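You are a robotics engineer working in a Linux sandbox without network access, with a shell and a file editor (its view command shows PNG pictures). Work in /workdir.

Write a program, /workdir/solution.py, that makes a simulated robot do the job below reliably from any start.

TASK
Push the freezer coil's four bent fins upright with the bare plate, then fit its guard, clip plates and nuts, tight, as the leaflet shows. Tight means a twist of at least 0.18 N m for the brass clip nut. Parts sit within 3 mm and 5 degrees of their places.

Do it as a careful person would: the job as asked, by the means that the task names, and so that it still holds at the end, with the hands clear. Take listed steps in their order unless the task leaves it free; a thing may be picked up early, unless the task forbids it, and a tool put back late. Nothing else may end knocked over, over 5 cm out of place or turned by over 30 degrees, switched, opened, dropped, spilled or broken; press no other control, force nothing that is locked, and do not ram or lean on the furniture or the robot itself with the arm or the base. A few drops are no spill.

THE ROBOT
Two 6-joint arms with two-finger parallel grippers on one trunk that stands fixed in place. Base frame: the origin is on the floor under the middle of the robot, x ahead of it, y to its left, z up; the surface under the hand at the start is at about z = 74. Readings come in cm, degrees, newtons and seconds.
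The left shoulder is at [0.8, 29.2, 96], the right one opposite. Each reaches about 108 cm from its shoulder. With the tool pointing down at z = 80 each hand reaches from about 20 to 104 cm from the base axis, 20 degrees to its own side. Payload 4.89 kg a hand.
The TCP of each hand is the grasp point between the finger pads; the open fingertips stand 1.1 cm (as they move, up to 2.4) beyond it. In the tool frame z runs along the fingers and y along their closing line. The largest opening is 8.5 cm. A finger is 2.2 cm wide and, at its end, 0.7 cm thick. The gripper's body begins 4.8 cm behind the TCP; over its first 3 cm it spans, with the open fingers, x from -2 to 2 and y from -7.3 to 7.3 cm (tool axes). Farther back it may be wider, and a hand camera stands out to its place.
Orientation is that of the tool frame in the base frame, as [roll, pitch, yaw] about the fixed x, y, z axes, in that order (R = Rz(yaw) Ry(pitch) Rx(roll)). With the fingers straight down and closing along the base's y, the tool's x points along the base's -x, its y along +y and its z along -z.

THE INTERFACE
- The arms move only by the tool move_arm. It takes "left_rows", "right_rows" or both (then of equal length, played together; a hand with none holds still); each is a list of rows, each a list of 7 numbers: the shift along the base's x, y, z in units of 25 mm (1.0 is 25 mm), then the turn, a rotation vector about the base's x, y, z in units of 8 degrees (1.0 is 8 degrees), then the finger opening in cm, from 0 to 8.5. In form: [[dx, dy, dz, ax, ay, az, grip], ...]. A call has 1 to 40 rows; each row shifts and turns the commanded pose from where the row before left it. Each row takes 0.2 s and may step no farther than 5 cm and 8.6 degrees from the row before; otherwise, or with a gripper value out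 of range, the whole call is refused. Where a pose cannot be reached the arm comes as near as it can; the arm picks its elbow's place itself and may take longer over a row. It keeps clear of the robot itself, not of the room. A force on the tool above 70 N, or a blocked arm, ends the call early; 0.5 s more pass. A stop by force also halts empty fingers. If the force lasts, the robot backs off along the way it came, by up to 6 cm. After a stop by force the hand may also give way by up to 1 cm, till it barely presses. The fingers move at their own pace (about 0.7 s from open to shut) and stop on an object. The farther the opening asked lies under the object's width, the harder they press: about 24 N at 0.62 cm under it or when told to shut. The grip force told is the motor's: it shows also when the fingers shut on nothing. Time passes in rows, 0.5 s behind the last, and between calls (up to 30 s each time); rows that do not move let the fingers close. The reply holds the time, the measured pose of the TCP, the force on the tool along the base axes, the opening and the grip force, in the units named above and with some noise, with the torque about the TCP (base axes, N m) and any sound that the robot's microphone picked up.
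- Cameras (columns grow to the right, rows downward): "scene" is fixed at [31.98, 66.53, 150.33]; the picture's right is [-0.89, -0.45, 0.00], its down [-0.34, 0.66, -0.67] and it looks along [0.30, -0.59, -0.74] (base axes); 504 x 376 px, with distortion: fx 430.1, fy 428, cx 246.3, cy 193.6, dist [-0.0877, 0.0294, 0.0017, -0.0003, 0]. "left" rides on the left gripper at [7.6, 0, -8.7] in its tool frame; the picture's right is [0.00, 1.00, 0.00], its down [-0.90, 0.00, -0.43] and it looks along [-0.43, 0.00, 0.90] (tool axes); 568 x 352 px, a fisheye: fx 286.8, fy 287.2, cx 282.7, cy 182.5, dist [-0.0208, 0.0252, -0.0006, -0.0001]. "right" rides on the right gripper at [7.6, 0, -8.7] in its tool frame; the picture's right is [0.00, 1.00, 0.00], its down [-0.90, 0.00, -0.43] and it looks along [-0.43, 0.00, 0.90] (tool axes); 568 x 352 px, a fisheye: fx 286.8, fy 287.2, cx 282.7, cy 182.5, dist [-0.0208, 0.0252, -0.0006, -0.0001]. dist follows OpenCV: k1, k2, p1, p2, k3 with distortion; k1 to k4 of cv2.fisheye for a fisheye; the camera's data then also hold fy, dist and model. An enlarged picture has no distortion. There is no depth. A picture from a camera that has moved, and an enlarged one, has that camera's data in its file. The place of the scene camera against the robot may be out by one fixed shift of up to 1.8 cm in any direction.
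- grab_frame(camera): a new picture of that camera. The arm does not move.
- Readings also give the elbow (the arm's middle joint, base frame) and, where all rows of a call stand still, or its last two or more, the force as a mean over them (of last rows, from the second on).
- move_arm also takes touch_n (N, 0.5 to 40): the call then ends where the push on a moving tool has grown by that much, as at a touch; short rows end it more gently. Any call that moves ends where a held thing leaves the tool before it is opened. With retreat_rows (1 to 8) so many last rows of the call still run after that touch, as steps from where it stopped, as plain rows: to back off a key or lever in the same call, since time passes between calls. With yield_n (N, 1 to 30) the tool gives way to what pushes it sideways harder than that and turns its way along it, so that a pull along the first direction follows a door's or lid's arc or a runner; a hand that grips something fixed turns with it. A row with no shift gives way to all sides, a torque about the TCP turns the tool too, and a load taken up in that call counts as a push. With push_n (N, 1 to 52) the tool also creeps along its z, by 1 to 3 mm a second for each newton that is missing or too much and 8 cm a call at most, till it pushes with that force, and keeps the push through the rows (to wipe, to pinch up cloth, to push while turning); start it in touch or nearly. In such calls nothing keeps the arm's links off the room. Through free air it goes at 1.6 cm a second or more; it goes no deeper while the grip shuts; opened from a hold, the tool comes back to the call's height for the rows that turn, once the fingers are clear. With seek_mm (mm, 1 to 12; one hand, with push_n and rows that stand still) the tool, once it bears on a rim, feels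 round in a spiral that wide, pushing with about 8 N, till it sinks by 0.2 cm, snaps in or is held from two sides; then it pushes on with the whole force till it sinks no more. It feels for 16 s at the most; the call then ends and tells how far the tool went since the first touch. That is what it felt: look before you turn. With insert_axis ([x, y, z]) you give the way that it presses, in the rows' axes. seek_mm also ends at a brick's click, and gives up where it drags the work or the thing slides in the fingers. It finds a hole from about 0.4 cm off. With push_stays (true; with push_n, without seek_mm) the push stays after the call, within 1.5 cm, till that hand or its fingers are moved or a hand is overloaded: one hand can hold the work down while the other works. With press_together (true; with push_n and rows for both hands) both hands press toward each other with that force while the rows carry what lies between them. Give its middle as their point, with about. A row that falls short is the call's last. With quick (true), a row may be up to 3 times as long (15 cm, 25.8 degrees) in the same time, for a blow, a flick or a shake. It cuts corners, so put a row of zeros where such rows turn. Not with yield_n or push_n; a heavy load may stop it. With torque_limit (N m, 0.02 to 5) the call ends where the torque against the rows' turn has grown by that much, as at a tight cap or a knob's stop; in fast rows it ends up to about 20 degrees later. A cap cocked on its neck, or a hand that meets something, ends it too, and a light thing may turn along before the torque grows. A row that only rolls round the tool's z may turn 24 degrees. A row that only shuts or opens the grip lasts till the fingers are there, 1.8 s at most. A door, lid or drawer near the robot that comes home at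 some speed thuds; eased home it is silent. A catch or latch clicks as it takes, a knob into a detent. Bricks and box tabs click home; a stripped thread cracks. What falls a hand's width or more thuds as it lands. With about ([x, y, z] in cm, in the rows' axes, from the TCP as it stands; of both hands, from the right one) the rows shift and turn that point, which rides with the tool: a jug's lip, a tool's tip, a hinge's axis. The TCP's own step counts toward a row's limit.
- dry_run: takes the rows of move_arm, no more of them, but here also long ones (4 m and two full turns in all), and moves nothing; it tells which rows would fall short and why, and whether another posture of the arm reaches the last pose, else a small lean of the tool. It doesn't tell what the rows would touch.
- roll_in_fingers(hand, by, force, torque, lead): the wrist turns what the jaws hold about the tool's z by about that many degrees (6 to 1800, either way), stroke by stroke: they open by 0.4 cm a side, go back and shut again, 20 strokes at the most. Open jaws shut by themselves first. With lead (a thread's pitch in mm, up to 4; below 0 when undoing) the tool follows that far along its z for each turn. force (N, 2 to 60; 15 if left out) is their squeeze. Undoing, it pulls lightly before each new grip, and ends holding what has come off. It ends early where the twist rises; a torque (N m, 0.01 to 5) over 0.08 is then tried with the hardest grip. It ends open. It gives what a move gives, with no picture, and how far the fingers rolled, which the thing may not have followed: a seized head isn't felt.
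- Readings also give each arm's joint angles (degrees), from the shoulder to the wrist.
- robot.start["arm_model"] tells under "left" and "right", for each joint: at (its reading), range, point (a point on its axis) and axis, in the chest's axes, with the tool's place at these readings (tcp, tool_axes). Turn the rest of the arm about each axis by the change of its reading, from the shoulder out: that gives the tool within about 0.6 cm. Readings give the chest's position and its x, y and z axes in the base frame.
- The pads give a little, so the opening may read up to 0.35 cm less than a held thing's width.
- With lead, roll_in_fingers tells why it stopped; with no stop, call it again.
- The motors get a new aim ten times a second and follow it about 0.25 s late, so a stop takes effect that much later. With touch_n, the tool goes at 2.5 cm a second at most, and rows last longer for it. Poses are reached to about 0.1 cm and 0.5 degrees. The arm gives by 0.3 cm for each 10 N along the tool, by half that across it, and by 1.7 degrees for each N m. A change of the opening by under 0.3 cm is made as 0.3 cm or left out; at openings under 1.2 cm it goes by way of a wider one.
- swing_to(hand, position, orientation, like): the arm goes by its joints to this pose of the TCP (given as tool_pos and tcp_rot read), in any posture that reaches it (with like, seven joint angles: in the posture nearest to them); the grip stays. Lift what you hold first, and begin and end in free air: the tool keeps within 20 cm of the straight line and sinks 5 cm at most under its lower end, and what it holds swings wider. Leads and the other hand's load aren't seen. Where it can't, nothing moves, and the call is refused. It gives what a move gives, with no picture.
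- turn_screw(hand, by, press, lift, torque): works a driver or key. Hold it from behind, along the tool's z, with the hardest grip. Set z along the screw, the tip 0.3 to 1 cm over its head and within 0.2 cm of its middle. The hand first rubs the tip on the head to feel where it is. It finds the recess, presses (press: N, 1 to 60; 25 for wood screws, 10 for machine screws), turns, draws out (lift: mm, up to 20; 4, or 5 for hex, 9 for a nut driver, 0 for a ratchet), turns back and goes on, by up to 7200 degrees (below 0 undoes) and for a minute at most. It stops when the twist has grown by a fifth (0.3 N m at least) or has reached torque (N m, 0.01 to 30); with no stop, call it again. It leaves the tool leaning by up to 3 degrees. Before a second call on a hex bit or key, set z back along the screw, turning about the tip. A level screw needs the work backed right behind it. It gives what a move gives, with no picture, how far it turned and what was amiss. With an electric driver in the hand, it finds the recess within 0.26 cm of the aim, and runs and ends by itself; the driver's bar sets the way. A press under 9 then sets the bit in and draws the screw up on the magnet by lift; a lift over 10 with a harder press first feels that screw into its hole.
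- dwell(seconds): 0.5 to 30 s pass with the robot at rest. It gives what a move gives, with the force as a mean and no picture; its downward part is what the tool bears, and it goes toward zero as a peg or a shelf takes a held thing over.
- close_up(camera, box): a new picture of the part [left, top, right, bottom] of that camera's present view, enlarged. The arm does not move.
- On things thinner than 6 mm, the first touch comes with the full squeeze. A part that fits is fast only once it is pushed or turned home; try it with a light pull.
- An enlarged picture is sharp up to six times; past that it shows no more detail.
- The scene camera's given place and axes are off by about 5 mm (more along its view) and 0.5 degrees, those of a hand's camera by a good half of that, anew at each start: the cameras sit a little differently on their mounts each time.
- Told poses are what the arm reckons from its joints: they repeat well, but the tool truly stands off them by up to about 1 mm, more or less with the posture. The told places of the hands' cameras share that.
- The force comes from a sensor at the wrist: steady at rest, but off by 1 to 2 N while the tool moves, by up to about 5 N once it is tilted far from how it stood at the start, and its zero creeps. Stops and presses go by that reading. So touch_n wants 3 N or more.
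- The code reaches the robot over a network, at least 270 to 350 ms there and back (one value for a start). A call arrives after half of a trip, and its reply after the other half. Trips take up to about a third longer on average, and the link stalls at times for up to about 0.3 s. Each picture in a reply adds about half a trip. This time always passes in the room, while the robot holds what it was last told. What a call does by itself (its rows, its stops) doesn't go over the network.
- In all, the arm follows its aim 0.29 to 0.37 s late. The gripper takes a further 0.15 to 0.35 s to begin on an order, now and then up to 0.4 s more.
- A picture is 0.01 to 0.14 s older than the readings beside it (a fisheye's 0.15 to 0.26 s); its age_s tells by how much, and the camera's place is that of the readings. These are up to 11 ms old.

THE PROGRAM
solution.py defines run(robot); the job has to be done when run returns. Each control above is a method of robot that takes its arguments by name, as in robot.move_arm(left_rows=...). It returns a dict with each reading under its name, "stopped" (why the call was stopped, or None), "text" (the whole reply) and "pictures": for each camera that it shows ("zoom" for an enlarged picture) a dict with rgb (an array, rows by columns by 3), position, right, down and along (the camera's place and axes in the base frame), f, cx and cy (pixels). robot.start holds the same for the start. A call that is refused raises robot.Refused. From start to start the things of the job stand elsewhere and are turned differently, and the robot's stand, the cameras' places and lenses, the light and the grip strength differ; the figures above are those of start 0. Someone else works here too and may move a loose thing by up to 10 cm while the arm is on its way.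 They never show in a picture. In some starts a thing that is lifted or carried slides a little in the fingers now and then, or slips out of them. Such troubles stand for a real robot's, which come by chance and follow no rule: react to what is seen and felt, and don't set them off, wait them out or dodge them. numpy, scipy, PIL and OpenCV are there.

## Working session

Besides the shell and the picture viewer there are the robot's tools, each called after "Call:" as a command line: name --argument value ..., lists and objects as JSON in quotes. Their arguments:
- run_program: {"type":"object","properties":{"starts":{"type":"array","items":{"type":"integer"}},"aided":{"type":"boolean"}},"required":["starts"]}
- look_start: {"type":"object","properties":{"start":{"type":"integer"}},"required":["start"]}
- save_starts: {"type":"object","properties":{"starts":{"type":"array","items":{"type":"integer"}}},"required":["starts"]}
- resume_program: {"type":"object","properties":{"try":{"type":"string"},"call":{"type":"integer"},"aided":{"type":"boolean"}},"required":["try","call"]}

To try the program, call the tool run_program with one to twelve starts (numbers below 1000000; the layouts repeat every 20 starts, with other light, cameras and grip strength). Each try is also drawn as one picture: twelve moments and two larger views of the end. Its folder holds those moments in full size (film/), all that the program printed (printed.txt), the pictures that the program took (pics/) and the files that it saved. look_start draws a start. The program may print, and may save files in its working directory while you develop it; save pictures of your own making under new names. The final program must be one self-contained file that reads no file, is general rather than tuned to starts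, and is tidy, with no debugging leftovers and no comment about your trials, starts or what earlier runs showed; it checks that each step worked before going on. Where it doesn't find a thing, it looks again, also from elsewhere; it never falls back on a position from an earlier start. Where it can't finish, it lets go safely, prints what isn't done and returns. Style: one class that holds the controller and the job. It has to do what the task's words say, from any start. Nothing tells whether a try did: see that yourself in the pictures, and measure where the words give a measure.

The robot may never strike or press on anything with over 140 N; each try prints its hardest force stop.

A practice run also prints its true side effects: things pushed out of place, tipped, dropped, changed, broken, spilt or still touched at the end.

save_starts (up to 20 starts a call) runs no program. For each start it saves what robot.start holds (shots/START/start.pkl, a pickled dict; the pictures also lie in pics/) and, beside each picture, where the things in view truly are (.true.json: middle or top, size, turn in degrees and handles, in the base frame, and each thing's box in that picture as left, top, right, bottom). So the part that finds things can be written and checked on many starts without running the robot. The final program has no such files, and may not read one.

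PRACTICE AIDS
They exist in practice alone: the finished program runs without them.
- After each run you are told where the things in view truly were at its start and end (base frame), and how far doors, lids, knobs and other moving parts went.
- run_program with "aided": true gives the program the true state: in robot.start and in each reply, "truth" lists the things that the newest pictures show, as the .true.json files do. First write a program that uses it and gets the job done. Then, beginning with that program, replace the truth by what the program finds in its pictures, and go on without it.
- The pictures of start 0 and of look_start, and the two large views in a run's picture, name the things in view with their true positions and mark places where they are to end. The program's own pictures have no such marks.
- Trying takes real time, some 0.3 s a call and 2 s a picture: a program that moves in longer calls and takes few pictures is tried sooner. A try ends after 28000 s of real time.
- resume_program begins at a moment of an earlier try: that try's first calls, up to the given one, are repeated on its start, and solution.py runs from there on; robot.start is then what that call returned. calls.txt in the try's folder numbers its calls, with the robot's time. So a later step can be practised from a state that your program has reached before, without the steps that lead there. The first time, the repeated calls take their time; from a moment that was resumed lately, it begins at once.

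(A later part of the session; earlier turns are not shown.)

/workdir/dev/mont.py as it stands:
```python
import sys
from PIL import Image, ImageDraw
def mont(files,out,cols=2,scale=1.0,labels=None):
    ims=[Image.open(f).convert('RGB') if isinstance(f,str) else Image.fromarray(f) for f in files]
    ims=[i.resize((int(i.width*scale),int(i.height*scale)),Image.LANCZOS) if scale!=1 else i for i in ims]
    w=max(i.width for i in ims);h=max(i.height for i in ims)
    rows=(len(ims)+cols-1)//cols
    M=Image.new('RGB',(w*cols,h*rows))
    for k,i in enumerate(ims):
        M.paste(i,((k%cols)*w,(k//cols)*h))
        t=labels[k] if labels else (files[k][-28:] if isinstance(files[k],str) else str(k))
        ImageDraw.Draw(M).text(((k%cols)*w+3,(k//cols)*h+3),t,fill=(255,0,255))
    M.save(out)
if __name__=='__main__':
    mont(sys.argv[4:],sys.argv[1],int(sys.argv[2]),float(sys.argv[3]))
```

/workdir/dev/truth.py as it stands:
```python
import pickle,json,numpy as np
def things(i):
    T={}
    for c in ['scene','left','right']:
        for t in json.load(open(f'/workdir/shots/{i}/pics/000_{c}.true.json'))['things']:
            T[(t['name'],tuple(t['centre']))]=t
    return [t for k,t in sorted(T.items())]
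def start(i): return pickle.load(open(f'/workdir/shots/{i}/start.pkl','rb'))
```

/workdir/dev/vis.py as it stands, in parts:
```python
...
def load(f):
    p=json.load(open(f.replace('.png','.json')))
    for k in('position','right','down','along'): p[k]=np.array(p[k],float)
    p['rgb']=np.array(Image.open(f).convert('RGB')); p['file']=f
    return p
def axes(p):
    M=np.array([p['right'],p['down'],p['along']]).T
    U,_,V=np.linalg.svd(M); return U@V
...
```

```bash
cd /workdir; cat > dev/p1_head.py <<'E'
"""Straightens a freezer coil's fins, then fits its guard, clip plates and nuts.

Lengths are in cm and angles in degrees. Poses are 4 x 4 matrices. Things are found by
matching their outlines in the pictures of the hand cameras.
"""
import cv2
import numpy as np
from numpy.linalg import inv, norm
from scipy.ndimage import gaussian_filter1d
from scipy.optimize import least_squares
from scipy.spatial.transform import Rotation


def frame(x=0.0, y=0.0, z=0.0, yaw=0.0, pitch=0.0, roll=0.0):
    pose = np.eye(4)
    pose[:3, :3] = Rotation.from_euler("xyz", [roll, pitch, yaw], degrees=True).as_matrix()
    pose[:3, 3] = x, y, z
    return pose


def nudge(step):
    """The pose made of a shift and a rotation vector."""
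    pose = np.eye(4)
    pose[:3, :3] = cv2.Rodrigues(np.radians(step[3:6]))[0]
    pose[:3, 3] = step[:3]
    return pose


def carry(pose, points):
    return np.asarray(points, float) @ pose[:3, :3].T + pose[:3, 3]


def turn_of(pose):
    return Rotation.from_matrix(pose[:3, :3]).as_rotvec(degrees=True)


def yaw_of(pose):
    return np.degrees(np.arctan2(-pose[0, 1], pose[1, 1]))


def outline(*paths, piece=1.0, wire=0.0):
    """Short pieces along paths, a row each: start, end, and the wire's width (0 for an edge)."""
    rows = []
    for path in paths:
        for start, end in zip(path, path[1:]):
            count = max(1, round(norm(np.subtract(end, start)) / piece))
            stops = np.linspace(start, end, count + 1)
            rows += [[*a, *b, wire] for a, b in zip(stops, stops[1:])]
    return np.array(rows)


def ring(radius, z, sides=24):
    angles = np.linspace(0, 2 * np.pi, sides + 1)
    return [(radius * np.cos(a), radius * np.sin(a), z) for a in angles]


DOWN = np.diag([-1.0, 1.0, -1.0, 1.0])
CAMERA = np.array([7.6, 0.0, -8.7])

# The coil's frame lies in the top of its flanges, x along the fins and away from the robot.
FLANGE_HEIGHT = 81.9
FIN_TOP = -0.35
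FLANGES = outline(*[[(-10.75, s * 8.13, 0), (10.75, s * 8.13, 0), (10.75, s * 15.15, 0),
                     (-10.75, s * 15.15, 0), (-10.75, s * 8.13, 0)] for s in (1, -1)], piece=1.2)
FINS = outline(*[[(-8, y, FIN_TOP), (8, y, FIN_TOP)] for y in (-7, -6, -4, -3, -1, 0, 2, 3, 4, 6, 7)],
               piece=2.7, wire=0.07)
COIL = np.vstack([FLANGES, FINS])

GUARD = outline(*[[(x, -9.25, 0), (x, 9.25, 0)] for x in np.linspace(-8.55, 8.55, 7)],
                *[[(-8.55, y, 0), (8.55, y, 0)] for y in (-9.25, -3.55, 3.55, 9.25)],
                *[[(-1.2, s * 9.25, 0), (-1.2, s * 13.5, 0), (1.2, s * 13.5, 0), (1.2, s * 9.25, 0)]
                  for s in (1, -1)], piece=1.4, wire=0.28)


class Unfinished(Exception):
    """A step that could not be done."""


class CoilFitter:
    def __init__(self, robot):
        self.robot = robot
        self.state = dict(robot.start)
        hands = ("left", "right")
        self.lens = {hand: robot.start["pictures"][hand] for hand in hands}
        self.aim = {hand: self.tool(hand) for hand in hands}
        self.grip = {hand: 8.5 for hand in hands}
        self.mount = {hand: np.eye(4) for hand in hands}
        self.coil = {}

E
cat > dev/p2_motion.py <<'E'
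    # ---- Moving

    def tool(self, hand):
        roll, pitch, yaw = self.state[hand + "_tcp_rot"]
        return frame(*self.state[hand + "_tool_pos"], yaw, pitch, roll)

    def force(self, hand):
        return np.array(self.state[hand + "_contact_force"])

    def opening(self, hand):
        return self.state[hand + "_opening"]

    def play(self, hand, rows, **options):
        """Plays rows and keeps track of the commanded pose. Returns why they stopped, if they did."""
        aim = self.aim[hand]
        for first in range(0, len(rows), 40):
            batch = [[float(value) for value in row] for row in rows[first:first + 40]]
            self.state = self.robot.move_arm(**{hand + "_rows": batch}, **options)
            for row in np.array(batch):
                aim[:3, 3] += 2.5 * row[:3]
                aim[:3, :3] = nudge(8 * row)[:3, :3] @ aim[:3, :3]
            if self.state["stopped"]:
                break
        tool = self.tool(hand)
        if self.state["stopped"] or norm(tool[:3, 3] - aim[:3, 3]) > 0.12:
            aim[:3, 3] = tool[:3, 3]
        else:
            aim[:3, 3] += 0.2 * (tool[:3, 3] - aim[:3, 3])
        if norm(turn_of(inv(aim) @ tool)) > 0.7:
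            aim[:3, :3] = tool[:3, :3]
        return self.state["stopped"]

    def rows_to(self, hand, goal, speed):
        """Rows along the straight way to a pose; it turns by the side that unwinds the wrist."""
        start = self.aim[hand]
        shift = goal[:3, 3] - start[:3, 3]
        turn = turn_of(goal @ inv(start))
        swing = yaw_of(goal) - yaw_of(start)
        if abs(swing) > 170:
            turn *= swing / turn[2]
        count = int(np.ceil(max(norm(shift) / (0.2 * speed), norm(turn) / 7, 1e-3)))
        return [[*shift / count / 2.5, *turn / count / 8, self.grip[hand]]] * count

    def rest(self, hand, count=2):
        return [[0, 0, 0, 0, 0, 0, self.grip[hand]]] * count

    def move(self, hand, goal, speed=15.0, **options):
        return self.play(hand, self.rows_to(hand, goal, speed) + self.rest(hand), **options)

    def shift(self, hand, step, speed=8.0, **options):
        return self.move(hand, frame(*step) @ self.aim[hand], speed, **options)

    def go(self, hand, goal, speed=15.0):
        """A move through free air that has to arrive."""
        stopped = self.move(hand, goal, speed)
        if norm(self.tool(hand)[:3, 3] - goal[:3, 3]) > 1.0:
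            raise Unfinished(f"the {hand} hand did not arrive ({stopped})")

    def travel(self, hand, goal, height):
        """Goes up to a safe height, across, and down."""
        height = max(height, min(goal[2, 3], self.aim[hand][2, 3]))
        for pose in (self.aim[hand].copy(), goal.copy()):
            pose[2, 3] = max(pose[2, 3], height)
            if norm(pose - self.aim[hand]) > 0.01:
                self.go(hand, pose)
        if goal[2, 3] < height:
            self.go(hand, goal)

    def set_grip(self, hand, opening):
        self.grip[hand] = opening
        self.play(hand, self.rest(hand, 5))

    def park(self, hand):
        side = 1 if hand == "left" else -1
        middle = next(iter(self.coil.values()))[1, 3] if self.coil else 0.0
        self.travel(hand, frame(40, middle + side * 48, 110) @ DOWN, 105)

E
cat > dev/p3_vision.py <<'E'
    # ---- Seeing

    def look(self, hand, points=None):
        """An enlarged picture round some points, or of the camera's whole view."""
        lens = self.lens[hand]
        size = np.array(lens["rgb"].shape[1::-1])
        tool = self.tool(hand)
        box = np.array([[40, 0], size - [40, 0]], float)
        if points is not None:
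            camera = tool @ frame(*CAMERA, yaw=90) @ frame(roll=-25.5) @ self.mount[hand]
            rays = carry(inv(camera), points)
            off = np.maximum(norm(rays[:, :2], axis=1, keepdims=True), 1e-6)
            spots = lens["f"] * np.arctan2(off, rays[:, 2:]) * rays[:, :2] / off + [lens["cx"], lens["cy"]]
            low, high = np.clip([spots.min(0), spots.max(0)], *box)
            half = np.maximum((high - low) / 2 + 4, 30)
            box = np.clip([(low + high) / 2 - half, (low + high) / 2 + half], 0, size)
        picture = self.robot.close_up(camera=hand, box=[int(v) for v in box.ravel()])["pictures"]["zoom"]
        camera = np.eye(4)
        camera[:3] = np.column_stack([picture[key] for key in ("right", "down", "along", "position")])
        camera[:3, :3] = Rotation.from_matrix(camera[:3, :3]).as_matrix()
        return {"hand": hand, "tool": tool, "opening": self.opening(hand), "camera": camera,
                "rgb": picture["rgb"].astype(np.float32), "f": picture["f"],
                "centre": np.array([picture["cx"], picture["cy"]])}

    def view_pose(self, target, distance, yaw=0.0, pitch=0.0, ahead=20.0):
        """The tool pose whose camera has a point at a distance, so many degrees ahead of the tool's z."""
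        pose = frame(yaw=yaw, pitch=-pitch) @ DOWN
        ray = np.array([-np.sin(np.radians(ahead)), 0, np.cos(np.radians(ahead))])
        pose[:3, 3] = target - carry(pose, CAMERA + distance * ray)
        return pose

    def project(self, view, points, mount=None):
        """The pixels of points, and their depths."""
        mount = self.mount[view["hand"]] if mount is None else mount
        rays = carry(inv(view["camera"] @ mount), points)
        depth = np.maximum(rays[..., 2:], 0.1)
        return view["f"] * rays[..., :2] / depth + view["centre"], depth[..., 0]

    def visible(self, view, points):
        """Whether points lie in the picture and clear of the gripper."""
        pixels, _ = self.project(view, points)
        seen = ((pixels > 4) & (pixels < np.array(view["rgb"].shape[1::-1]) - 5)).all(-1)
        into_tool = inv(view["tool"])
        eye = (into_tool @ view["camera"] @ self.mount[view["hand"]])[:3, 3]
        rays = carry(into_tool, points) - eye
        gap = view["opening"] / 2
        tip = 2.5 - 1.3 * (gap / 4.25) ** 3
        for x in (2.0, 1.1, 0.0, -1.1):
            share = (x - eye[0]) / np.minimum(rays[..., 0], -1e-6)
            y, z = np.abs(eye[1] + share * rays[..., 1]), eye[2] + share * rays[..., 2]
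            links = (z < tip - 3.7) & (y > gap - 0.3 + np.minimum(z + 2.5, 0))
            pads = (z < tip) & (y > gap - 0.15) & (y < gap + 1.4) & (abs(x) < 1.5)
            seen &= ~((share < 1) & (links | pads | (z < -4.6)))
        return seen

    def sample(self, view, pixels):
        flat = pixels.reshape(-1, pixels.shape[-2], 2).astype(np.float32)
        colours = cv2.remap(view["rgb"], flat, None, cv2.INTER_LINEAR, borderMode=cv2.BORDER_REPLICATE)
        return colours.reshape(*pixels.shape[:-1], 3)

    def plan_view(self, view, plane, half, cell):
        """A picture redrawn on a plane (columns along its x), and where it is valid."""
        x, y = np.meshgrid(*[np.arange(-h, h + cell / 2, cell) for h in half])
        points = carry(plane, np.stack([x, y, 0 * x], -1))
        return self.sample(view, self.project(view, points)[0]), self.visible(view, points)

    def directions(self, image, wire):
        """Which way the edges (or bright wires of a width in pixels) run, as doubled-angle vectors."""
        image = cv2.GaussianBlur(np.log(image + 25), (0, 0), max(0.8, wire / 2))
        if wire:
            grey = image.mean(2) * max(0.8, wire / 2) ** 2 / 4
            xx, yy, xy = (cv2.Sobel(grey, -1, *order) for order in ((2, 0), (0, 2), (1, 1)))
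            field = np.dstack([yy - xx, -2 * xy]) * (xx + yy < 0)[..., None]
            return field / (norm(field, axis=2, keepdims=True) + 0.03)
        gx, gy = cv2.Sobel(image, -1, 1, 0) / 8, cv2.Sobel(image, -1, 0, 1) / 8
        field = np.dstack([(gx * gx - gy * gy).mean(2), (2 * gx * gy).mean(2)])
        return field / ((gx * gx + gy * gy).mean(2)[..., None] + 0.04 ** 2)

    def search(self, view, model, plane, half, yaws, cell, count=1):
        """The best places of a flat outline on a plane, as (score, pose)."""
        margin = norm(model[:, :2], axis=1).max() + 2 * cell
        pad = int(np.ceil(margin / cell))
        half = np.ceil(np.array(half) / cell) * cell
        image, valid = self.plan_view(view, plane, half + pad * cell, cell)
        field = self.directions(image, model[0, 6] / cell) * valid[..., None]
        field = cv2.GaussianBlur(field.astype(np.float32), (0, 0), 0.8)
        shares = np.linspace(0.1, 0.9, 9)[:, None, None]
        scores = []
        for yaw in yaws:
            a, b = carry(frame(yaw=yaw), model[:, :3]), carry(frame(yaw=yaw), model[:, 3:6])
            angle = 2 * np.arctan2(b[:, 1] - a[:, 1], b[:, 0] - a[:, 0])
            weights = -np.column_stack([np.cos(angle), np.sin(angle)]) / (len(model) * len(shares))
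            spots = np.rint((a + shares * (b - a)) / cell).astype(int) + pad
            template = np.zeros((2 * pad + 1, 2 * pad + 1, 2), np.float32)
            np.add.at(template, (spots[..., 1], spots[..., 0]), weights)
            scores.append(cv2.matchTemplate(field, template, cv2.TM_CCORR))
        scores, found = np.array(scores), []
        for _ in range(count):
            turn, row, column = np.unravel_index(scores.argmax(), scores.shape)
            place = frame(column * cell - half[0], row * cell - half[1], 0, yaws[turn])
            found.append((scores.max(), plane @ place))
            near = pad // 2 + 1
            scores[:, max(0, row - near):row + near, max(0, column - near):column + near] = -1
        return found

    def trace(self, view, model, pose, reach):
        """Finds each visible piece of an outline within reach (cm) of where the pose puts it.

        Returns the pieces' middles on the thing, and their pixels, normals and contrasts.
        """
        middles = (model[:, :3] + model[:, 3:6]) / 2
        seen = self.visible(view, carry(pose, middles))
        model, middles = model[seen], middles[seen]
        if not len(model):
            return middles, np.zeros((0, 2)), np.zeros((0, 2)), np.zeros(0)
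        a, b = (self.project(view, carry(pose, ends))[0] for ends in (model[:, :3], model[:, 3:6]))
        centres, depth = self.project(view, carry(pose, middles))
        scale = view["f"] / np.median(depth)
        normals = (b - a)[:, ::-1] * [-1, 1] / (norm(b - a, axis=1, keepdims=True) + 1e-9)
        reach = max(reach * scale, 2.0)
        span = np.ceil(reach + 4 + 1.5 * scale * model[:, 6].max())
        steps = np.arange(-span, span + 0.1, 0.5)
        lines = a[:, None] + np.linspace(0.1, 0.9, 7)[:, None] * (b - a)[:, None]
        profiles = self.sample(view, lines[:, :, None] + steps[:, None] * normals[:, None, None]).mean(1)
        answers = 4 * norm(gaussian_filter1d(profiles, 1.8, axis=1, order=1), axis=2)
        for wire in set(model[:, 6]) - {0.0}:
            chosen, width = model[:, 6] == wire, max(1.6, 0.9 * wire * scale)
            answers[chosen] = -3 * width ** 2 * gaussian_filter1d(profiles[chosen].mean(2), width, order=2)
        peaks = (answers > np.roll(answers, 1, 1)) & (answers >= np.roll(answers, -1, 1)) & (abs(steps) <= reach)
        merit = np.where(peaks, answers, 0) * np.exp(-(steps / reach) ** 2)
        best, each = merit.argmax(1).clip(1, len(steps) - 2), np.arange(len(model))
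        before, peak, after = (answers[each, best + k] for k in (-1, 0, 1))
        offsets = steps[best] + 0.25 * (before - after) / np.minimum(before - 2 * peak + after, -1e-6)
        return middles, centres + offsets[:, None] * normals, normals, np.where(merit.max(1) > 0, peak, 0)

    def fit(self, views, model, pose, spread, reaches, calibrate=False):
        """Fits an outline to pictures. Returns its pose and the share of it that was confirmed.

        spread is the doubt about the given pose along and about its own axes. With calibrate
        the camera's seat on the hand is fitted too.
        """
        hand = views[0]["hand"]
        spread, step = np.array(spread, float), np.zeros(6)
        if calibrate:
            spread = np.r_[spread, 0.4, 0.4, 0.4, 0.3, 0.3, 0.3]
            step = np.r_[step, self.mount[hand][:3, 3], turn_of(self.mount[hand])]

        def misses(step):
            mount = nudge(step[6:]) if calibrate else None
            placed = pose @ nudge(step)
            return np.concatenate([((self.project(view, carry(placed, points), mount)[0] - pixels)
                                    * normals).sum(1) for view, (points, pixels, normals, _) in zip(views, traces)])

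        for reach in reaches:
            traces = [self.trace(view, model, pose @ nudge(step), reach) for view in views]
            clear = np.concatenate([trace[3] for trace in traces]) > 8
            if clear.sum() < 6:
                return pose, 0.0
            pixel = norm(views[0]["camera"][:3, 3] - pose[:3, 3]) / views[0]["f"]
            scale = max(0.6, 0.25 * reach / pixel)
            for _ in range(3):
                weights = clear / np.sqrt(1 + (misses(step) / scale) ** 2) / scale
                step = least_squares(lambda s: np.r_[weights * misses(s), s / spread], step, max_nfev=3).x
            if calibrate:
                self.mount[hand] = nudge(step[6:])
        confirmed = clear & (abs(misses(step)) < max(1.2, 0.04 / pixel))
        return pose @ nudge(step), confirmed.sum() / max(len(confirmed), 0.4 * len(model) * len(views))

    def corners(self, pose, model, margin=1.0):
        """Points round an outline, to frame it in a picture."""
        low, high = model[:, :3].min(0) - margin, model[:, :3].max(0) + margin
        return carry(pose, [(x, y, 0) for x in np.linspace(low[0], high[0], 3)
                            for y in np.linspace(low[1], high[1], 3)])

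E
cat > dev/off.py <<'E'
import sys,os; sys.path.insert(0,'/workdir/dev'); os.chdir('/workdir')
import glob,pickle,time
src=''.join(open(f).read() for f in sorted(glob.glob('/workdir/dev/p[0-9]_*.py')))
exec(compile(src,'core','exec'))
from truth import things,start
from mont import mont
np.set_printoptions(precision=2,suppress=True,linewidth=170)
class Fake:
    def __init__(s,st): s.start=st
def startview(F,st,h):
    p=st['pictures'][h];f=250.;c=np.array([360,200.])
    K=np.array([[p['f'],0,p['cx']],[0,p['fy'],p['cy']],[0,0,1]])
    m=cv2.fisheye.initUndistortRectifyMap(K,np.array(p['dist']),np.eye(3),np.array([[f,0,c[0]],[0,f,c[1]],[0,0,1]]),(720,380),cv2.CV_32FC1)
    cam=np.eye(4);cam[:3]=np.column_stack([p[k] for k in('right','down','along','position')]);cam[:3,:3]=Rotation.from_matrix(cam[:3,:3]).as_matrix()
    return dict(hand=h,tool=F.tool(h),opening=8.5,camera=cam,rgb=cv2.remap(p['rgb'],*m,cv2.INTER_LINEAR,borderMode=cv2.BORDER_REPLICATE).astype(np.float32),f=f,centre=c)
def overlay(F,view,model,pose,scale=1,im=None,col=(255,0,255),gamma=1):
    if im is None: im=cv2.resize((255*(view['rgb']/255)**gamma).astype(np.uint8),None,fx=scale,fy=scale,interpolation=cv2.INTER_CUBIC)
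    a,b=(((F.project(view,carry(pose,e))[0]+.5)*scale-.5) for e in(model[:,:3],model[:,3:6]))
    v=F.visible(view,carry(pose,(model[:,:3]+model[:,3:6])/2))
    for p,q,k in zip(a,b,v):
        if k and max(abs(p).max(),abs(q).max())<1e4: cv2.line(im,tuple(((p*.8+q*.2)*16).astype(int)),tuple(((q*.8+p*.2)*16).astype(int)),col,1,cv2.LINE_AA,4)
    return im
E
python3 - <<'E'
exec(open('/workdir/dev/off.py').read())
for i in range(20):
    st=start(i);F=CoilFitter(Fake(st));T=things(i)
    c=[t for t in T if t['name']=='freezer coil'][0];g=[t for t in T if t['name']=='wire guard'][0]
    v=startview(F,st,'left');t=time.time()
    if i==0: print(F.tool('left')@frame(*CAMERA,yaw=90)@frame(roll=-25.5)-v['camera'])
    r=F.search(v,FLANGES,frame(60,5,81.9),(30,30),np.arange(-40,41,2.),.25,2)
    P=r[0][1];vis=F.visible(v,carry(frame(*c['centre'][:2],81.9,c['yaw']+90),FLANGES[:,:3])).mean()
    t1=time.time()-t
    r2=F.search(v,GUARD,frame(60,35,75.05),(30,20),np.arange(-90,90,2.),.2,2);G=r2[0][1]
    vg=F.visible(v,carry(frame(*g['centre'][:2],75,g['yaw']+90),GUARD[:,:3])).mean()
    print(i,'%.2f %.2f vis %.2f'%(r[0][0],r[1][0],vis),P[:2,3]-c['centre'][:2],round(yaw_of(P)-c['yaw']-90),'| %.2f %.2f vis %.2f'%(r2[0][0],r2[1][0],vg),G[:2,3]-g['centre'][:2],round((yaw_of(G)-g['yaw'])%180-90),'%.1f %.1f'%(t1,time.time()-t-t1),[t['tilt'] for t in T if 'nut' in t['name'] or 'guard' in t['name']])
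E
```

```text
[[-0.   -0.    0.    0.06]
 [ 0.   -0.    0.   -0.12]
 [ 0.    0.    0.    0.11]
 [ 0.    0.    0.    0.  ]]
0 0.67 0.38 vis 0.94 [-0.35 -0.3 ] -1 | 0.33 0.20 vis 0.89 [-0.3 -0.1] 1 0.7 1.4 [0, 0, 0]
1 0.65 0.42 vis 0.88 [-0.45 -0.15] 0 | 0.39 0.22 vis 1.00 [-0.2 -0.4] -1 0.6 1.4 [0, 0, 0]
2 0.58 0.39 vis 0.88 [-0.05  0.  ] 0 | 0.31 0.17 vis 0.94 [ 0.  -0.5] -1 0.7 1.5 [0, 0, 0]
3 0.51 0.32 vis 0.75 [ 0.1  -0.05] 0 | 0.34 0.21 vis 0.89 [-0.1 -0.4] 0 0.8 1.5 [0, 0, 0]
4 0.59 0.45 vis 0.83 [0.45 0.05] 1 | 0.45 0.25 vis 0.87 [0.3 0.2] 1 0.7 1.4 [0, 0, 0]
5 0.65 0.34 vis 1.00 [0.25 0.05] -1 | 0.45 0.26 vis 1.00 [0.2 0. ] -1 0.6 1.3 [0, 49, 0]
6 0.69 0.41 vis 0.97 [0.15 0.45] 0 | 0.45 0.25 vis 1.00 [0.4 0.1] 0 0.6 1.4 [0, 13, 0]
7 0.35 0.23 vis 0.51 [0.25 0.3 ] -1 | 0.26 0.16 vis 0.57 [0.1 0. ] -1 0.6 1.2 [90, 0, 0]
8 0.52 0.31 vis 0.76 [-0.65 -0.2 ] -1 | 0.34 0.23 vis 0.85 [-0.6 -0.1] -1 0.7 1.3 [0, 0, 0]
9 0.70 0.33 vis 1.00 [-0.4 -0.1] 0 | 0.40 0.19 vis 1.00 [-0.4 -0.2] 0 0.6 1.4 [0, 0, 0]
10 0.24 0.16 vis 0.20 [38.85 20.6 ] -1 | 0.08 0.07 vis 0.10 [ 19.7 -31.3] -29 0.6 1.6 [0, 0, 0]
11 0.58 0.41 vis 0.90 [ 0.2  -0.05] 1 | 0.41 0.25 vis 1.00 [ 0.1 -0.4] 1 0.8 1.6 [0, 0, 0]
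12 0.66 0.33 vis 0.97 [-0.35 -0.05] 0 | 0.46 0.23 vis 0.99 [-0.3 -0.2] 0 0.7 1.5 [0, 0, 0]
13 0.53 0.28 vis 0.77 [-0.1   0.25] 0 | 0.36 0.17 vis 0.95 [ 0.2 -0.3] 0 0.6 1.4 [0, 0, 0]
14 0.49 0.34 vis 0.76 [0.2  0.25] -1 | 0.15 0.15 vis 0.48 [0.9 0.5] -1 0.7 1.3 [48, 0, 5]
15 0.61 0.42 vis 0.97 [-0.7  0. ] 0 | 0.45 0.22 vis 1.00 [-0.5  0. ] 0 0.6 1.4 [90, 0, 0]
16 0.50 0.31 vis 0.71 [-0.1   0.15] 0 | 0.28 0.20 vis 0.65 [-0.5  0. ] 1 0.7 1.5 [0, 0, 0]
17 0.75 0.44 vis 0.92 [-0.1  0.2] 0 | 0.40 0.24 vis 0.82 [-0.1  0. ] 0 0.6 1.3 [0, 90, 0]
18 0.69 0.49 vis 0.82 [0.05 0.  ] 0 | 0.27 0.20 vis 0.53 [-0.1  0.2] -1 0.6 1.3 [0, 42, 0]
19 0.82 0.51 vis 1.00 [-0.3 -0.2] 0 | 0.48 0.26 vis 1.00 [-0.3 -0.3] 0 0.6 1.3 [0, 0, 0]
```

```bash
cd /workdir; cat > dev/p4_coil.py <<'E'
    # ---- The coil

    def spot_coil(self, hand):
        """The coil's rough pose, from high above the bench."""
        for x, y in ((44, 0), (58, 0), (44, 25), (44, -25), (58, 25), (58, -25), (34, 0)):
            self.travel(hand, frame(x, y, 114) @ DOWN, 105)
            view = self.look(hand)
            plane = frame(x + 14, y, FLANGE_HEIGHT)
            for _, pose in self.search(view, FLANGES, plane, (26, 26), np.arange(-44, 45, 2.0), 0.25, 2):
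                near = self.look(hand, self.corners(pose, FLANGES, 2))
                pose, share = self.fit([near], FLANGES, pose, (1, 1, 1, 0.5, 0.5, 2), (0.8, 0.4, 0.2))
                if share > 0.6 and self.fit([near], FINS, pose, [0.05] * 6, (0.15,))[1] > 0.3:
                    return pose
        raise Unfinished("the coil was not found")

    def survey(self, hand):
        """Measures the coil's pose and the camera's seat from views all round."""
        coil = next(iter(self.coil.values())) if self.coil else self.spot_coil(hand)
        views = []
        for yaw, pitch, distance in ((0, 0, 33), (30, 0, 30), (85, 0, 30), (0, 18, 26), (-85, 0, 30), (0, -18, 30)):
            self.travel(hand, self.view_pose(coil[:3, 3], distance, yaw_of(coil) + yaw, pitch), 95)
            views.append(self.look(hand, self.corners(coil, FLANGES, 1.5)))
            level = frame(*coil[:2, 3], FLANGE_HEIGHT, yaw_of(coil))
            if len(views) == 1:
                level = self.search(views[0], FLANGES, level, (2.5, 2.5), np.arange(-3, 3.1), 0.15)[0][1]
            coil, _ = self.fit(views, FLANGES, level, (1, 1, 0.2, 0.1, 0.1, 1), (0.6, 0.3), True)
        coil, share = self.fit(views, COIL, coil, (1, 1, 0.2, 0.1, 0.1, 1), (0.15, 0.1), True)
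        if share < 0.6:
            raise Unfinished(f"the coil could not be measured with the {hand} camera")
        self.coil[hand] = coil

E
cat > dev/hook.py <<'E'

# ======== development hooks
import pickle, base64, time
from PIL import Image as _Im
np.set_printoptions(precision=2,suppress=True,linewidth=170)
class Dev(CoilFitter):
    def __init__(s,robot,saved=None):
        s.logf=open('log.txt','w'); s.nv=0; s.calls=0; s.views=[]
        class W:
            def __getattr__(w,k):
                a=getattr(robot,k)
                if k=='Refused' or not callable(a): return a
                def f(**kw):
                    s.calls+=1; r=a(**kw)
                    if k!='close_up' and k!='grab_frame':
                        h=kw.get('hand') or ('left' if 'left_rows' in kw else 'right')
                        opts={a:b for a,b in kw.items() if not a.endswith('_rows') and a!='hand'}
                        extra=[l for l in r['text'].split('\n') if not l.startswith(('time_s','left_','right_','chest','left joints','right joints'))]
                        if k!='dry_run': s.log('   .',k[:4],h[0],opts or '',np.array(r[h+'_tool_pos']),np.array(r[h+'_tcp_rot']),'F',r[h+'_contact_force'],'T',r[h+'_ft_torque'],'op',r[h+'_opening'],r[h+'_gripper_force'],r['stopped'] or '',extra or '')
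                    return r
                return f
        if saved:
            s.__dict__.update(pickle.loads(base64.b64decode(saved))); s.robot=W(); s.state=dict(robot.start)
            for l in s.lens.values(): l['rgb']=np.zeros(l['rgb'],np.uint8)
        else: super().__init__(W())
    def log(s,*a): print(s.calls,'%.0fs'%getattr(s,'state',{}).get('time_s',0),*a,file=s.logf,flush=True)
    def checkpoint(s,name):
        d={k:v for k,v in s.__dict__.items() if k not in('robot','state','logf','views')}
        d['lens']={h:{**{k:l[k] for k in('f','cx','cy')},'rgb':l['rgb'].shape} for h,l in s.lens.items()}
        open(f'ck_{name}.txt','w').write(base64.b64encode(pickle.dumps(d)).decode()); s.log('CHECKPOINT',name)
    def look(s,hand,points=None):
        v=super().look(hand,points); s.nv+=1; v['n']=s.nv
        pickle.dump({**v,'rgb':cv2.imencode('.png',v['rgb'].astype(np.uint8))[1],'mount':s.mount[hand],'coil':s.coil.get(hand)},open(f'v{s.nv:03d}.pkl','wb'))
        s.log('look',hand,s.nv); return v
    def fit(s,views,model,pose,spread,reaches,calibrate=False):
        P,sh=super().fit(views,model,pose,spread,reaches,calibrate)
        name=([k for k,v in globals().items() if v is model and k.isupper()]+['?'])[0]
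        d=inv(pose)@P
        s.log('fit',name,[v['n'] for v in views],'share %.2f'%sh,'at',P[:3,3],'yaw %.2f'%yaw_of(P),'step',d[:3,3],turn_of(d),('mount '+str(s.mount[views[0]['hand']][:3,3])+str(turn_of(s.mount[views[0]['hand']]))) if calibrate else '')
        pickle.dump((name,model,P),open(f'f{views[-1]["n"]:03d}.pkl','ab'))
        return P,sh
    def search(s,view,model,*a,**k):
        r=super().search(view,model,*a,**k)
        s.log('search',view['n'],[(round(float(c),2),np.round(p[:2,3],1).tolist(),round(yaw_of(p))) for c,p in r]); return r
E
cat > dev/build.sh <<'E'
#!/bin/bash
# usage: build.sh experiment.py [checkpoint file]
cd /workdir
{ cat dev/p[0-9]_*.py dev/hook.py; if [ -n "$2" ]; then echo "SAVED='$(cat $2)'"; else echo "SAVED=None"; fi; cat $1; } > solution.py
python3 -m py_compile solution.py
E
chmod +x dev/build.sh
cat >> dev/off.py <<'E'
def loadview(d,n):
    v=pickle.load(open(f'/workdir/runs/{d}/v{n:03d}.pkl','rb')); v['rgb']=cv2.imdecode(v['rgb'],1).astype(np.float32); return v
def fitter(v=None):
    F=CoilFitter(Fake(start(0)))
    if v is not None: F.mount[v['hand']]=v['mount']
    return F
def fits(d,n):
    out=[]
    try:
        f=open(f'/workdir/runs/{d}/f{n:03d}.pkl','rb')
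        while True: out.append(pickle.load(f))
    except (EOFError,FileNotFoundError): return out
def show(items,cols=3,out='/tmp/a.png',scale=1,over=True,gamma=1):
    ims=[]
    for d,n in items:
        v=loadview(d,n);F=fitter(v);im=(255*(v['rgb']/255)**gamma).astype(np.uint8)
        if over:
            last={}
            for name,m,P in fits(d,n): last[name]=(m,P)
            for m,P in last.values(): im=overlay(F,v,m,P,im=im)
        ims.append(im)
    mont(ims,out,cols,scale,[f'{d} {n}' for d,n in items])
def rect(v,plane,half,cell,gamma=1,grid=1):
    im=fitter(v).plan_view(v,plane,half,cell)[0]; im=(255*(im/255)**gamma).astype(np.uint8).copy()
    if grid:
        xs=np.arange(-(half[0]//grid)*grid,half[0],grid);ys=np.arange(-(half[1]//grid)*grid,half[1],grid)
        for a in xs:
            x=int(round((a+half[0])/cell)); cv2.putText(im,f'{a:g}',(x+1,10),0,.33,(255,0,0))
            for b in ys: cv2.drawMarker(im,(x,int(round((b+half[1])/cell))),(255,0,0),0,3)
        for b in ys: cv2.putText(im,f'{b:g}',(0,int(round((b+half[1])/cell))-1),0,.33,(255,0,0))
    return im
E
cat > /tmp/e.py <<'E'
def run(robot):
    s=Dev(robot); h='right'
    s.park('left'); s.survey(h); s.checkpoint('survey'); C=s.coil[h]; Y=yaw_of(C)
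    for t in robot.start['truth']:
        if 'nut' in t['name'] and t['tilt']>5:
            c=np.array(t['centre']); s.log('NUT',t)
            for yaw,p in((0,-15),(80,10),(-80,10)):
                s.travel(h,s.view_pose(c,25,yaw,p),100); s.look(h,c+np.array([[2,2,0],[-2,-2,0]]))
    P=carry(C,[-11.5,-30.2,0])
    s.travel(h,s.view_pose(P+[0,0,4],19,Y,20,25),102); s.look(h,[P+[0,0,8],P-[0,0,1]]); s.look(h,[P+[0,0,1],P-[0,0,5]])
    s.travel(h,s.view_pose(P-[0,0,4],26,Y+20,0,5),102); s.look(h,[P+[0,0,-4]])
E
dev/build.sh /tmp/e.py
```

```text
(no output)
```

Call:
run_program --starts '[5,7,17]' --aided true

```text
start 5: the program ran to its end; ended at 74 s after 36 calls; force stops 0; side effects: none; picture: runs/007_start5/film.png
truly, at the start (base frame, cm): wire guard middle [57.8, 27.4, 76.2], turned -7.0 degrees; padded clip plate middle [57.3, -21.0, 78.0], turned -7.0 degrees; padded clip plate middle [56.2, -29.9, 78.0], turned -7.0 degrees; brass clip nut middle [39.7, 6.0, 75.2], turned 72.0 degrees; brass clip nut middle [39.2, -22.6, 75.7], turned -117.0 degrees; first bent freezer fin middle [53.2, 5.9, 80.7], turned to 22.0 degrees (shut 0.0, open 33.0); second bent freezer fin middle [61.4, 1.5, 80.7], turned to 22.0 degrees (shut 0.0, open 33.0); standing bare plate middle [41.8, -27.8, 82.1], turned 83.0 degrees; third bent freezer fin middle [53.6, -0.5, 80.7], turned to 22.0 degrees (shut 0.0, open 33.0); freezer coil middle [57.0, 0.7, 78.9], turned -97.0 degrees; fourth bent freezer fin middle [59.8, -5.0, 80.7], turned to 22.0 degrees (shut 0.0, open 33.0); folded work shirt middle [50.2, -56.3, 76.9], turned -96.0 degrees; green kit board middle [54.5, 1.0, 76.2], turned -97.0 degrees; folded work shirt middle [52.0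, -56.0, 74.9], turned -99.0 degrees; freezer coil leaflet middle [84.5, -0.2, 87.3], turned -95.0 degrees
truly, at the end (base frame, cm): wire guard middle [57.8, 27.4, 76.2], turned -7.0 degrees; padded clip plate middle [57.3, -21.0, 78.0], turned -7.0 degrees; padded clip plate middle [56.2, -29.9, 78.0], turned -7.0 degrees; brass clip nut middle [39.7, 6.0, 75.2], turned 72.0 degrees; brass clip nut middle [39.2, -22.6, 75.7], turned -117.0 degrees; standing bare plate middle [41.8, -27.8, 82.1], turned 83.0 degrees; fourth bent freezer fin middle [59.8, -5.0, 80.7], turned to 22.0 degrees (shut 0.0, open 33.0); third bent freezer fin middle [53.6, -0.5, 80.7], turned to 22.0 degrees (shut 0.0, open 33.0); green kit board middle [54.5, 1.0, 76.2], turned -97.0 degrees; freezer coil middle [57.0, 0.7, 78.9], turned -97.0 degrees; second bent freezer fin middle [61.4, 1.5, 80.7], turned to 22.0 degrees (shut 0.0, open 33.0); folded work shirt middle [50.2, -56.3, 76.9], turned -96.0 degrees; folded work shirt middle [52.0, -56.0, 74.9], turned -99.0 degrees; first bent freezer fin middle [53.2, 5.9, 80.7], turned to 22.0 degrees (shut 0.0, open 33.0)
truly, parts that move: first bent freezer fin turns from 0 (shut) to 33 (open) degrees: 22 at the start, 22 to 22 on the way, 22 at the end; second bent freezer fin turns from 0 (shut) to 33 (open) degrees: 22 at the start, 22 to 22 on the way, 22 at the end; third bent freezer fin turns from 0 (shut) to 33 (open) degrees: 22 at the start, 22 to 22 on the way, 22 at the end; fourth bent freezer fin turns from 0 (shut) to 33 (open) degrees: 22 at the start, 22 to 22 on the way, 22 at the end

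start 7: the program ran to its end; ended at 79 s after 38 calls; force stops 0; side effects: none; picture: runs/007_start7/film.png
truly, at the start (base frame, cm): wire guard middle [43.3, 54.4, 76.2], turned 7.0 degrees; padded clip plate middle [51.3, -0.1, 78.0], turned 9.0 degrees; padded clip plate middle [52.6, -9.0, 78.0], turned 9.0 degrees; brass clip nut middle [33.9, -7.1, 75.7], turned 84.0 degrees; brass clip nut middle [28.0, 4.3, 75.3], turned 102.0 degrees; standing bare plate middle [38.3, -10.9, 82.1], turned 99.0 degrees; second bent freezer fin middle [49.0, 22.6, 80.7], turned to 22.0 degrees (shut 0.0, open 33.0); fourth bent freezer fin middle [49.4, 16.0, 80.7], turned to 22.0 degrees (shut 0.0, open 33.0); freezer coil leaflet middle [73.2, 20.9, 87.3], turned -78.0 degrees; first bent freezer fin middle [39.9, 24.6, 80.7], turned to 22.0 degrees (shut 0.0, open 33.0); folded work shirt middle [54.1, -36.0, 76.9], turned -80.0 degrees; folded work shirt middle [55.7, -35.3, 74.9], turned -83.0 degrees; freezer coil middle [45.0, 20.7, 78.9], turned -81.0 degrees; third bent freezer fin middle [42.1, 18.5, 80.7], turned to 22.0 degrees (shut 0.0, open 33.0); green kit board middle [42.6, 20.3, 76.2], turned -81.0 degrees; short return bend middle [55.2, 76.5, 76.7], turned -81.0 degrees
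truly, at the end (base frame, cm): wire guard middle [43.3, 54.4, 76.2], turned 7.0 degrees; padded clip plate middle [51.3, -0.1, 78.0], turned 9.0 degrees; padded clip plate middle [52.6, -9.0, 78.0], turned 9.0 degrees; brass clip nut middle [33.9, -7.1, 75.7], turned 84.0 degrees; brass clip nut middle [28.0, 4.3, 75.3], turned 102.0 degrees; standing bare plate middle [38.3, -10.9, 82.1], turned 99.0 degrees; fourth bent freezer fin middle [49.4, 16.0, 80.7], turned to 22.0 degrees (shut 0.0, open 33.0); third bent freezer fin middle [42.1, 18.5, 80.7], turned to 22.0 degrees (shut 0.0, open 33.0); green kit board middle [42.6, 20.3, 76.2], turned -81.0 degrees; freezer coil middle [45.0, 20.7, 78.9], turned -81.0 degrees; second bent freezer fin middle [49.0, 22.6, 80.7], turned to 22.0 degrees (shut 0.0, open 33.0); folded work shirt middle [54.1, -36.0, 76.9], turned -80.0 degrees; folded work shirt middle [55.7, -35.3, 74.9], turned -83.0 degrees; first bent freezer fin middle [39.9, 24.6, 80.7], turned to 22.0 degrees (shut 0.0, open 33.0); freezer coil leaflet middle [73.2, 20.9, 87.3], turned -78.0 degrees; short return bend middle [49.7, 75.7, 76.7], turned -81.0 degrees
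truly, parts that move: second bent freezer fin turns from 0 (shut) to 33 (open) degrees: 22 at the start, 22 to 22 on the way, 22 at the end; fourth bent freezer fin turns from 0 (shut) to 33 (open) degrees: 22 at the start, 22 to 22 on the way, 22 at the end; first bent freezer fin turns from 0 (shut) to 33 (open) degrees: 22 at the start, 22 to 22 on the way, 22 at the end; third bent freezer fin turns from 0 (shut) to 33 (open) degrees: 22 at the start, 22 to 22 on the way, 22 at the end

start 17: the program ran to its end; ended at 74 s after 36 calls; force stops 0; side effects: none; picture: runs/007_start17/film.png
truly, at the start (base frame, cm): wire guard middle [41.9, 31.8, 76.2], turned 8.0 degrees; padded clip plate middle [54.0, -15.1, 78.0], turned 8.0 degrees; padded clip plate middle [55.2, -24.0, 78.0], turned 8.0 degrees; brass clip nut middle [47.2, -21.3, 75.7], turned 94.0 degrees; brass clip nut middle [65.8, -23.6, 75.3], turned 101.0 degrees; standing bare plate middle [40.8, -25.7, 82.1], turned 98.0 degrees; second bent freezer fin middle [52.1, 7.7, 80.7], turned to 22.0 degrees (shut 0.0, open 33.0); first bent freezer fin middle [43.0, 9.9, 80.7], turned to 22.0 degrees (shut 0.0, open 33.0); folded work shirt middle [56.3, -51.0, 76.9], turned -81.0 degrees; third bent freezer fin middle [45.1, 3.7, 80.7], turned to 22.0 degrees (shut 0.0, open 33.0); fourth bent freezer fin middle [52.3, 1.1, 80.7], turned to 22.0 degrees (shut 0.0, open 33.0); folded work shirt middle [57.9, -50.2, 74.9], turned -84.0 degrees; freezer coil middle [48.1, 5.8, 78.9], turned -82.0 degrees; freezer coil leaflet middle [74.9, 8.5, 87.3], turned -72.0 degrees; green kit board middle [45.6, 5.5, 76.2], turned -82.0 degrees
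truly, at the end (base frame, cm): wire guard middle [41.9, 31.8, 76.2], turned 8.0 degrees; padded clip plate middle [54.0, -15.1, 78.0], turned 8.0 degrees; padded clip plate middle [55.2, -24.0, 78.0], turned 8.0 degrees; brass clip nut middle [47.2, -21.3, 75.7], turned 94.0 degrees; brass clip nut middle [65.8, -23.6, 75.3], turned 101.0 degrees; standing bare plate middle [40.8, -25.7, 82.1], turned 98.0 degrees; fourth bent freezer fin middle [52.3, 1.1, 80.7], turned to 22.0 degrees (shut 0.0, open 33.0); third bent freezer fin middle [45.1, 3.7, 80.7], turned to 22.0 degrees (shut 0.0, open 33.0); green kit board middle [45.6, 5.5, 76.2], turned -82.0 degrees; freezer coil middle [48.1, 5.8, 78.9], turned -82.0 degrees; second bent freezer fin middle [52.1, 7.7, 80.7], turned to 22.0 degrees (shut 0.0, open 33.0); folded work shirt middle [56.3, -51.0, 76.9], turned -81.0 degrees; folded work shirt middle [57.9, -50.2, 74.9], turned -84.0 degrees; first bent freezer fin middle [43.0, 9.9, 80.7], turned to 22.0 degrees (shut 0.0, open 33.0); short return bend middle [53.6, 60.8, 76.7], turned -82.0 degrees; short return bend middle [59.0, 61.6, 76.7], turned -82.0 degrees
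truly, parts that move: second bent freezer fin turns from 0 (shut) to 33 (open) degrees: 22 at the start, 22 to 22 on the way, 22 at the end; first bent freezer fin turns from 0 (shut) to 33 (open) degrees: 22 at the start, 22 to 22 on the way, 22 at the end; third bent freezer fin turns from 0 (shut) to 33 (open) degrees: 22 at the start, 22 to 22 on the way, 22 at the end; fourth bent freezer fin turns from 0 (shut) to 33 (open) degrees: 22 at the start, 22 to 22 on the way, 22 at the end
```

```bash
cd /workdir; grep -v '   \.' runs/007_start5/log.txt | cut -c1-220; for s in 7 17; do grep -E 'COIL|NUT' runs/007_start$s/log.txt| cut -c1-220; done; ls runs/007_start5
```

```text
3 8s look right 1
3 8s search 1 [(0.79, [57.5, 0.8], -6), (0.57, [54.2, -22.2], -8)]
4 8s look right 2
4 8s fit FLANGES [2] share 1.00 at [57.13  0.87 82.38] yaw -6.77 step [-0.38  0.08  0.48] [-0.03 -0.18 -0.77] 
4 8s fit FINS [2] share 1.00 at [57.13  0.87 82.39] yaw -6.76 step [-0.    0.    0.01] [-0.   -0.    0.01] 
6 12s look right 3
6 12s search 3 [(0.72, [57.3, 0.7], -7)]
6 12s fit FLANGES [3] share 1.00 at [57.09  0.79 81.98] yaw -6.74 step [-0.18  0.07  0.08] [-0.   -0.01  0.03] mount [-0.01 -0.11  0.3 ][0.14 0.01 0.01]
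8 15s look right 4
8 15s fit FLANGES [3, 4] share 1.00 at [57.17  0.69 81.98] yaw -6.77 step [ 0.09 -0.1   0.08] [-0.01 -0.03 -0.02] mount [-0.14 -0.03  0.33][0.14 0.06 0.04]
10 18s look right 5
10 18s fit FLANGES [3, 4, 5] share 1.00 at [57.1   0.76 81.98] yaw -6.89 step [-0.08  0.06  0.08] [-0.07 -0.1  -0.12] mount [-0.01 -0.16  0.27][ 0.   -0.06  0.13]
12 23s look right 6
12 23s fit FLANGES [3, 4, 5, 6] share 0.98 at [57.09  0.76 81.82] yaw -7.03 step [-0.   -0.   -0.08] [-0.07 -0.1  -0.14] mount [ 0.02 -0.24  0.43][-0.01 -0.12  0.25]
14 27s look right 7
14 27s fit FLANGES [3, 4, 5, 6, 7] share 0.97 at [57.1   0.76 81.8 ] yaw -7.05 step [ 0.  -0.  -0.1] [-0.03 -0.13 -0.03] mount [ 0.02 -0.27  0.44][-0.06 -0.13  0.27]
16 32s look right 8
16 32s fit FLANGES [3, 4, 5, 6, 7, 8] share 0.98 at [57.09  0.76 81.91] yaw -7.12 step [-0.01  0.    0.01] [-0.03 -0.14 -0.07] mount [ 0.03 -0.21  0.34][-0.04 -0.14  0.35]
16 32s fit COIL [3, 4, 5, 6, 7, 8] share 0.99 at [57.08  0.76 81.92] yaw -7.20 step [-0.   -0.    0.01] [ 0.01 -0.11 -0.08] mount [ 0.05 -0.23  0.33][-0.08 -0.19  0.41]
16 32s CHECKPOINT survey
16 32s NUT {'name': 'brass clip nut', 'centre': [39.7, 6.0, 75.2], 'size': [2.7, 2.7, 1.7], 'yaw': 72.0, 'tilt': 49, 'foot_top_z': [73.4, 77.0]}
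19 38s look right 9
23 46s look right 10
27 57s look right 11
31 66s look right 12
32 66s look right 13
36 73s look right 14
18 35s fit COIL [3, 4, 5, 6, 7, 8] share 0.99 at [44.96 20.67 81.82] yaw 8.26 step [-0.    0.   -0.01] [ 0.    0.03 -0.12] mount [-0.14  0.17  0.11][-0.14 -0.53  0.3 ]
18 35s NUT {'name': 'brass clip nut', 'centre': [28.0, 4.3, 75.3], 'size': [2.7, 2.7, 1.7], 'yaw': 102.0, 'tilt': 90, 'foot_top_z': [73.7, 77.0]}
16 32s fit COIL [3, 4, 5, 6, 7, 8] share 0.99 at [48.05  5.82 81.89] yaw 8.42 step [-0.  0. -0.] [-0.01 -0.01  0.16] mount [-0.23  0.12  0.04][-0.14  0.31 -0.66]
16 32s NUT {'name': 'brass clip nut', 'centre': [65.8, -23.6, 75.3], 'size': [2.7, 2.7, 1.7], 'yaw': 101.0, 'tilt': 90, 'foot_top_z': [73.7, 77.0]}
calls.txt
ck_survey.txt
f002.pkl
f003.pkl
f004.pkl
f005.pkl
f006.pkl
f007.pkl
f008.pkl
film
film.png
log.txt
pics
printed.txt
solution.py
v001.pkl
v002.pkl
v003.pkl
v004.pkl
v005.pkl
v006.pkl
v007.pkl
v008.pkl
v009.pkl
v010.pkl
v011.pkl
v012.pkl
v013.pkl
v014.pkl
```

```bash
cd /workdir; python3 - <<'E'
exec(open('/workdir/dev/off.py').read())
show([(f'007_start{s}',n) for s in(5,7,17) for n in(9,10,11)]+[('007_start5',n) for n in(12,13,14)],4,scale=.75,gamma=.8)
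E
```

```text
(no output)
```

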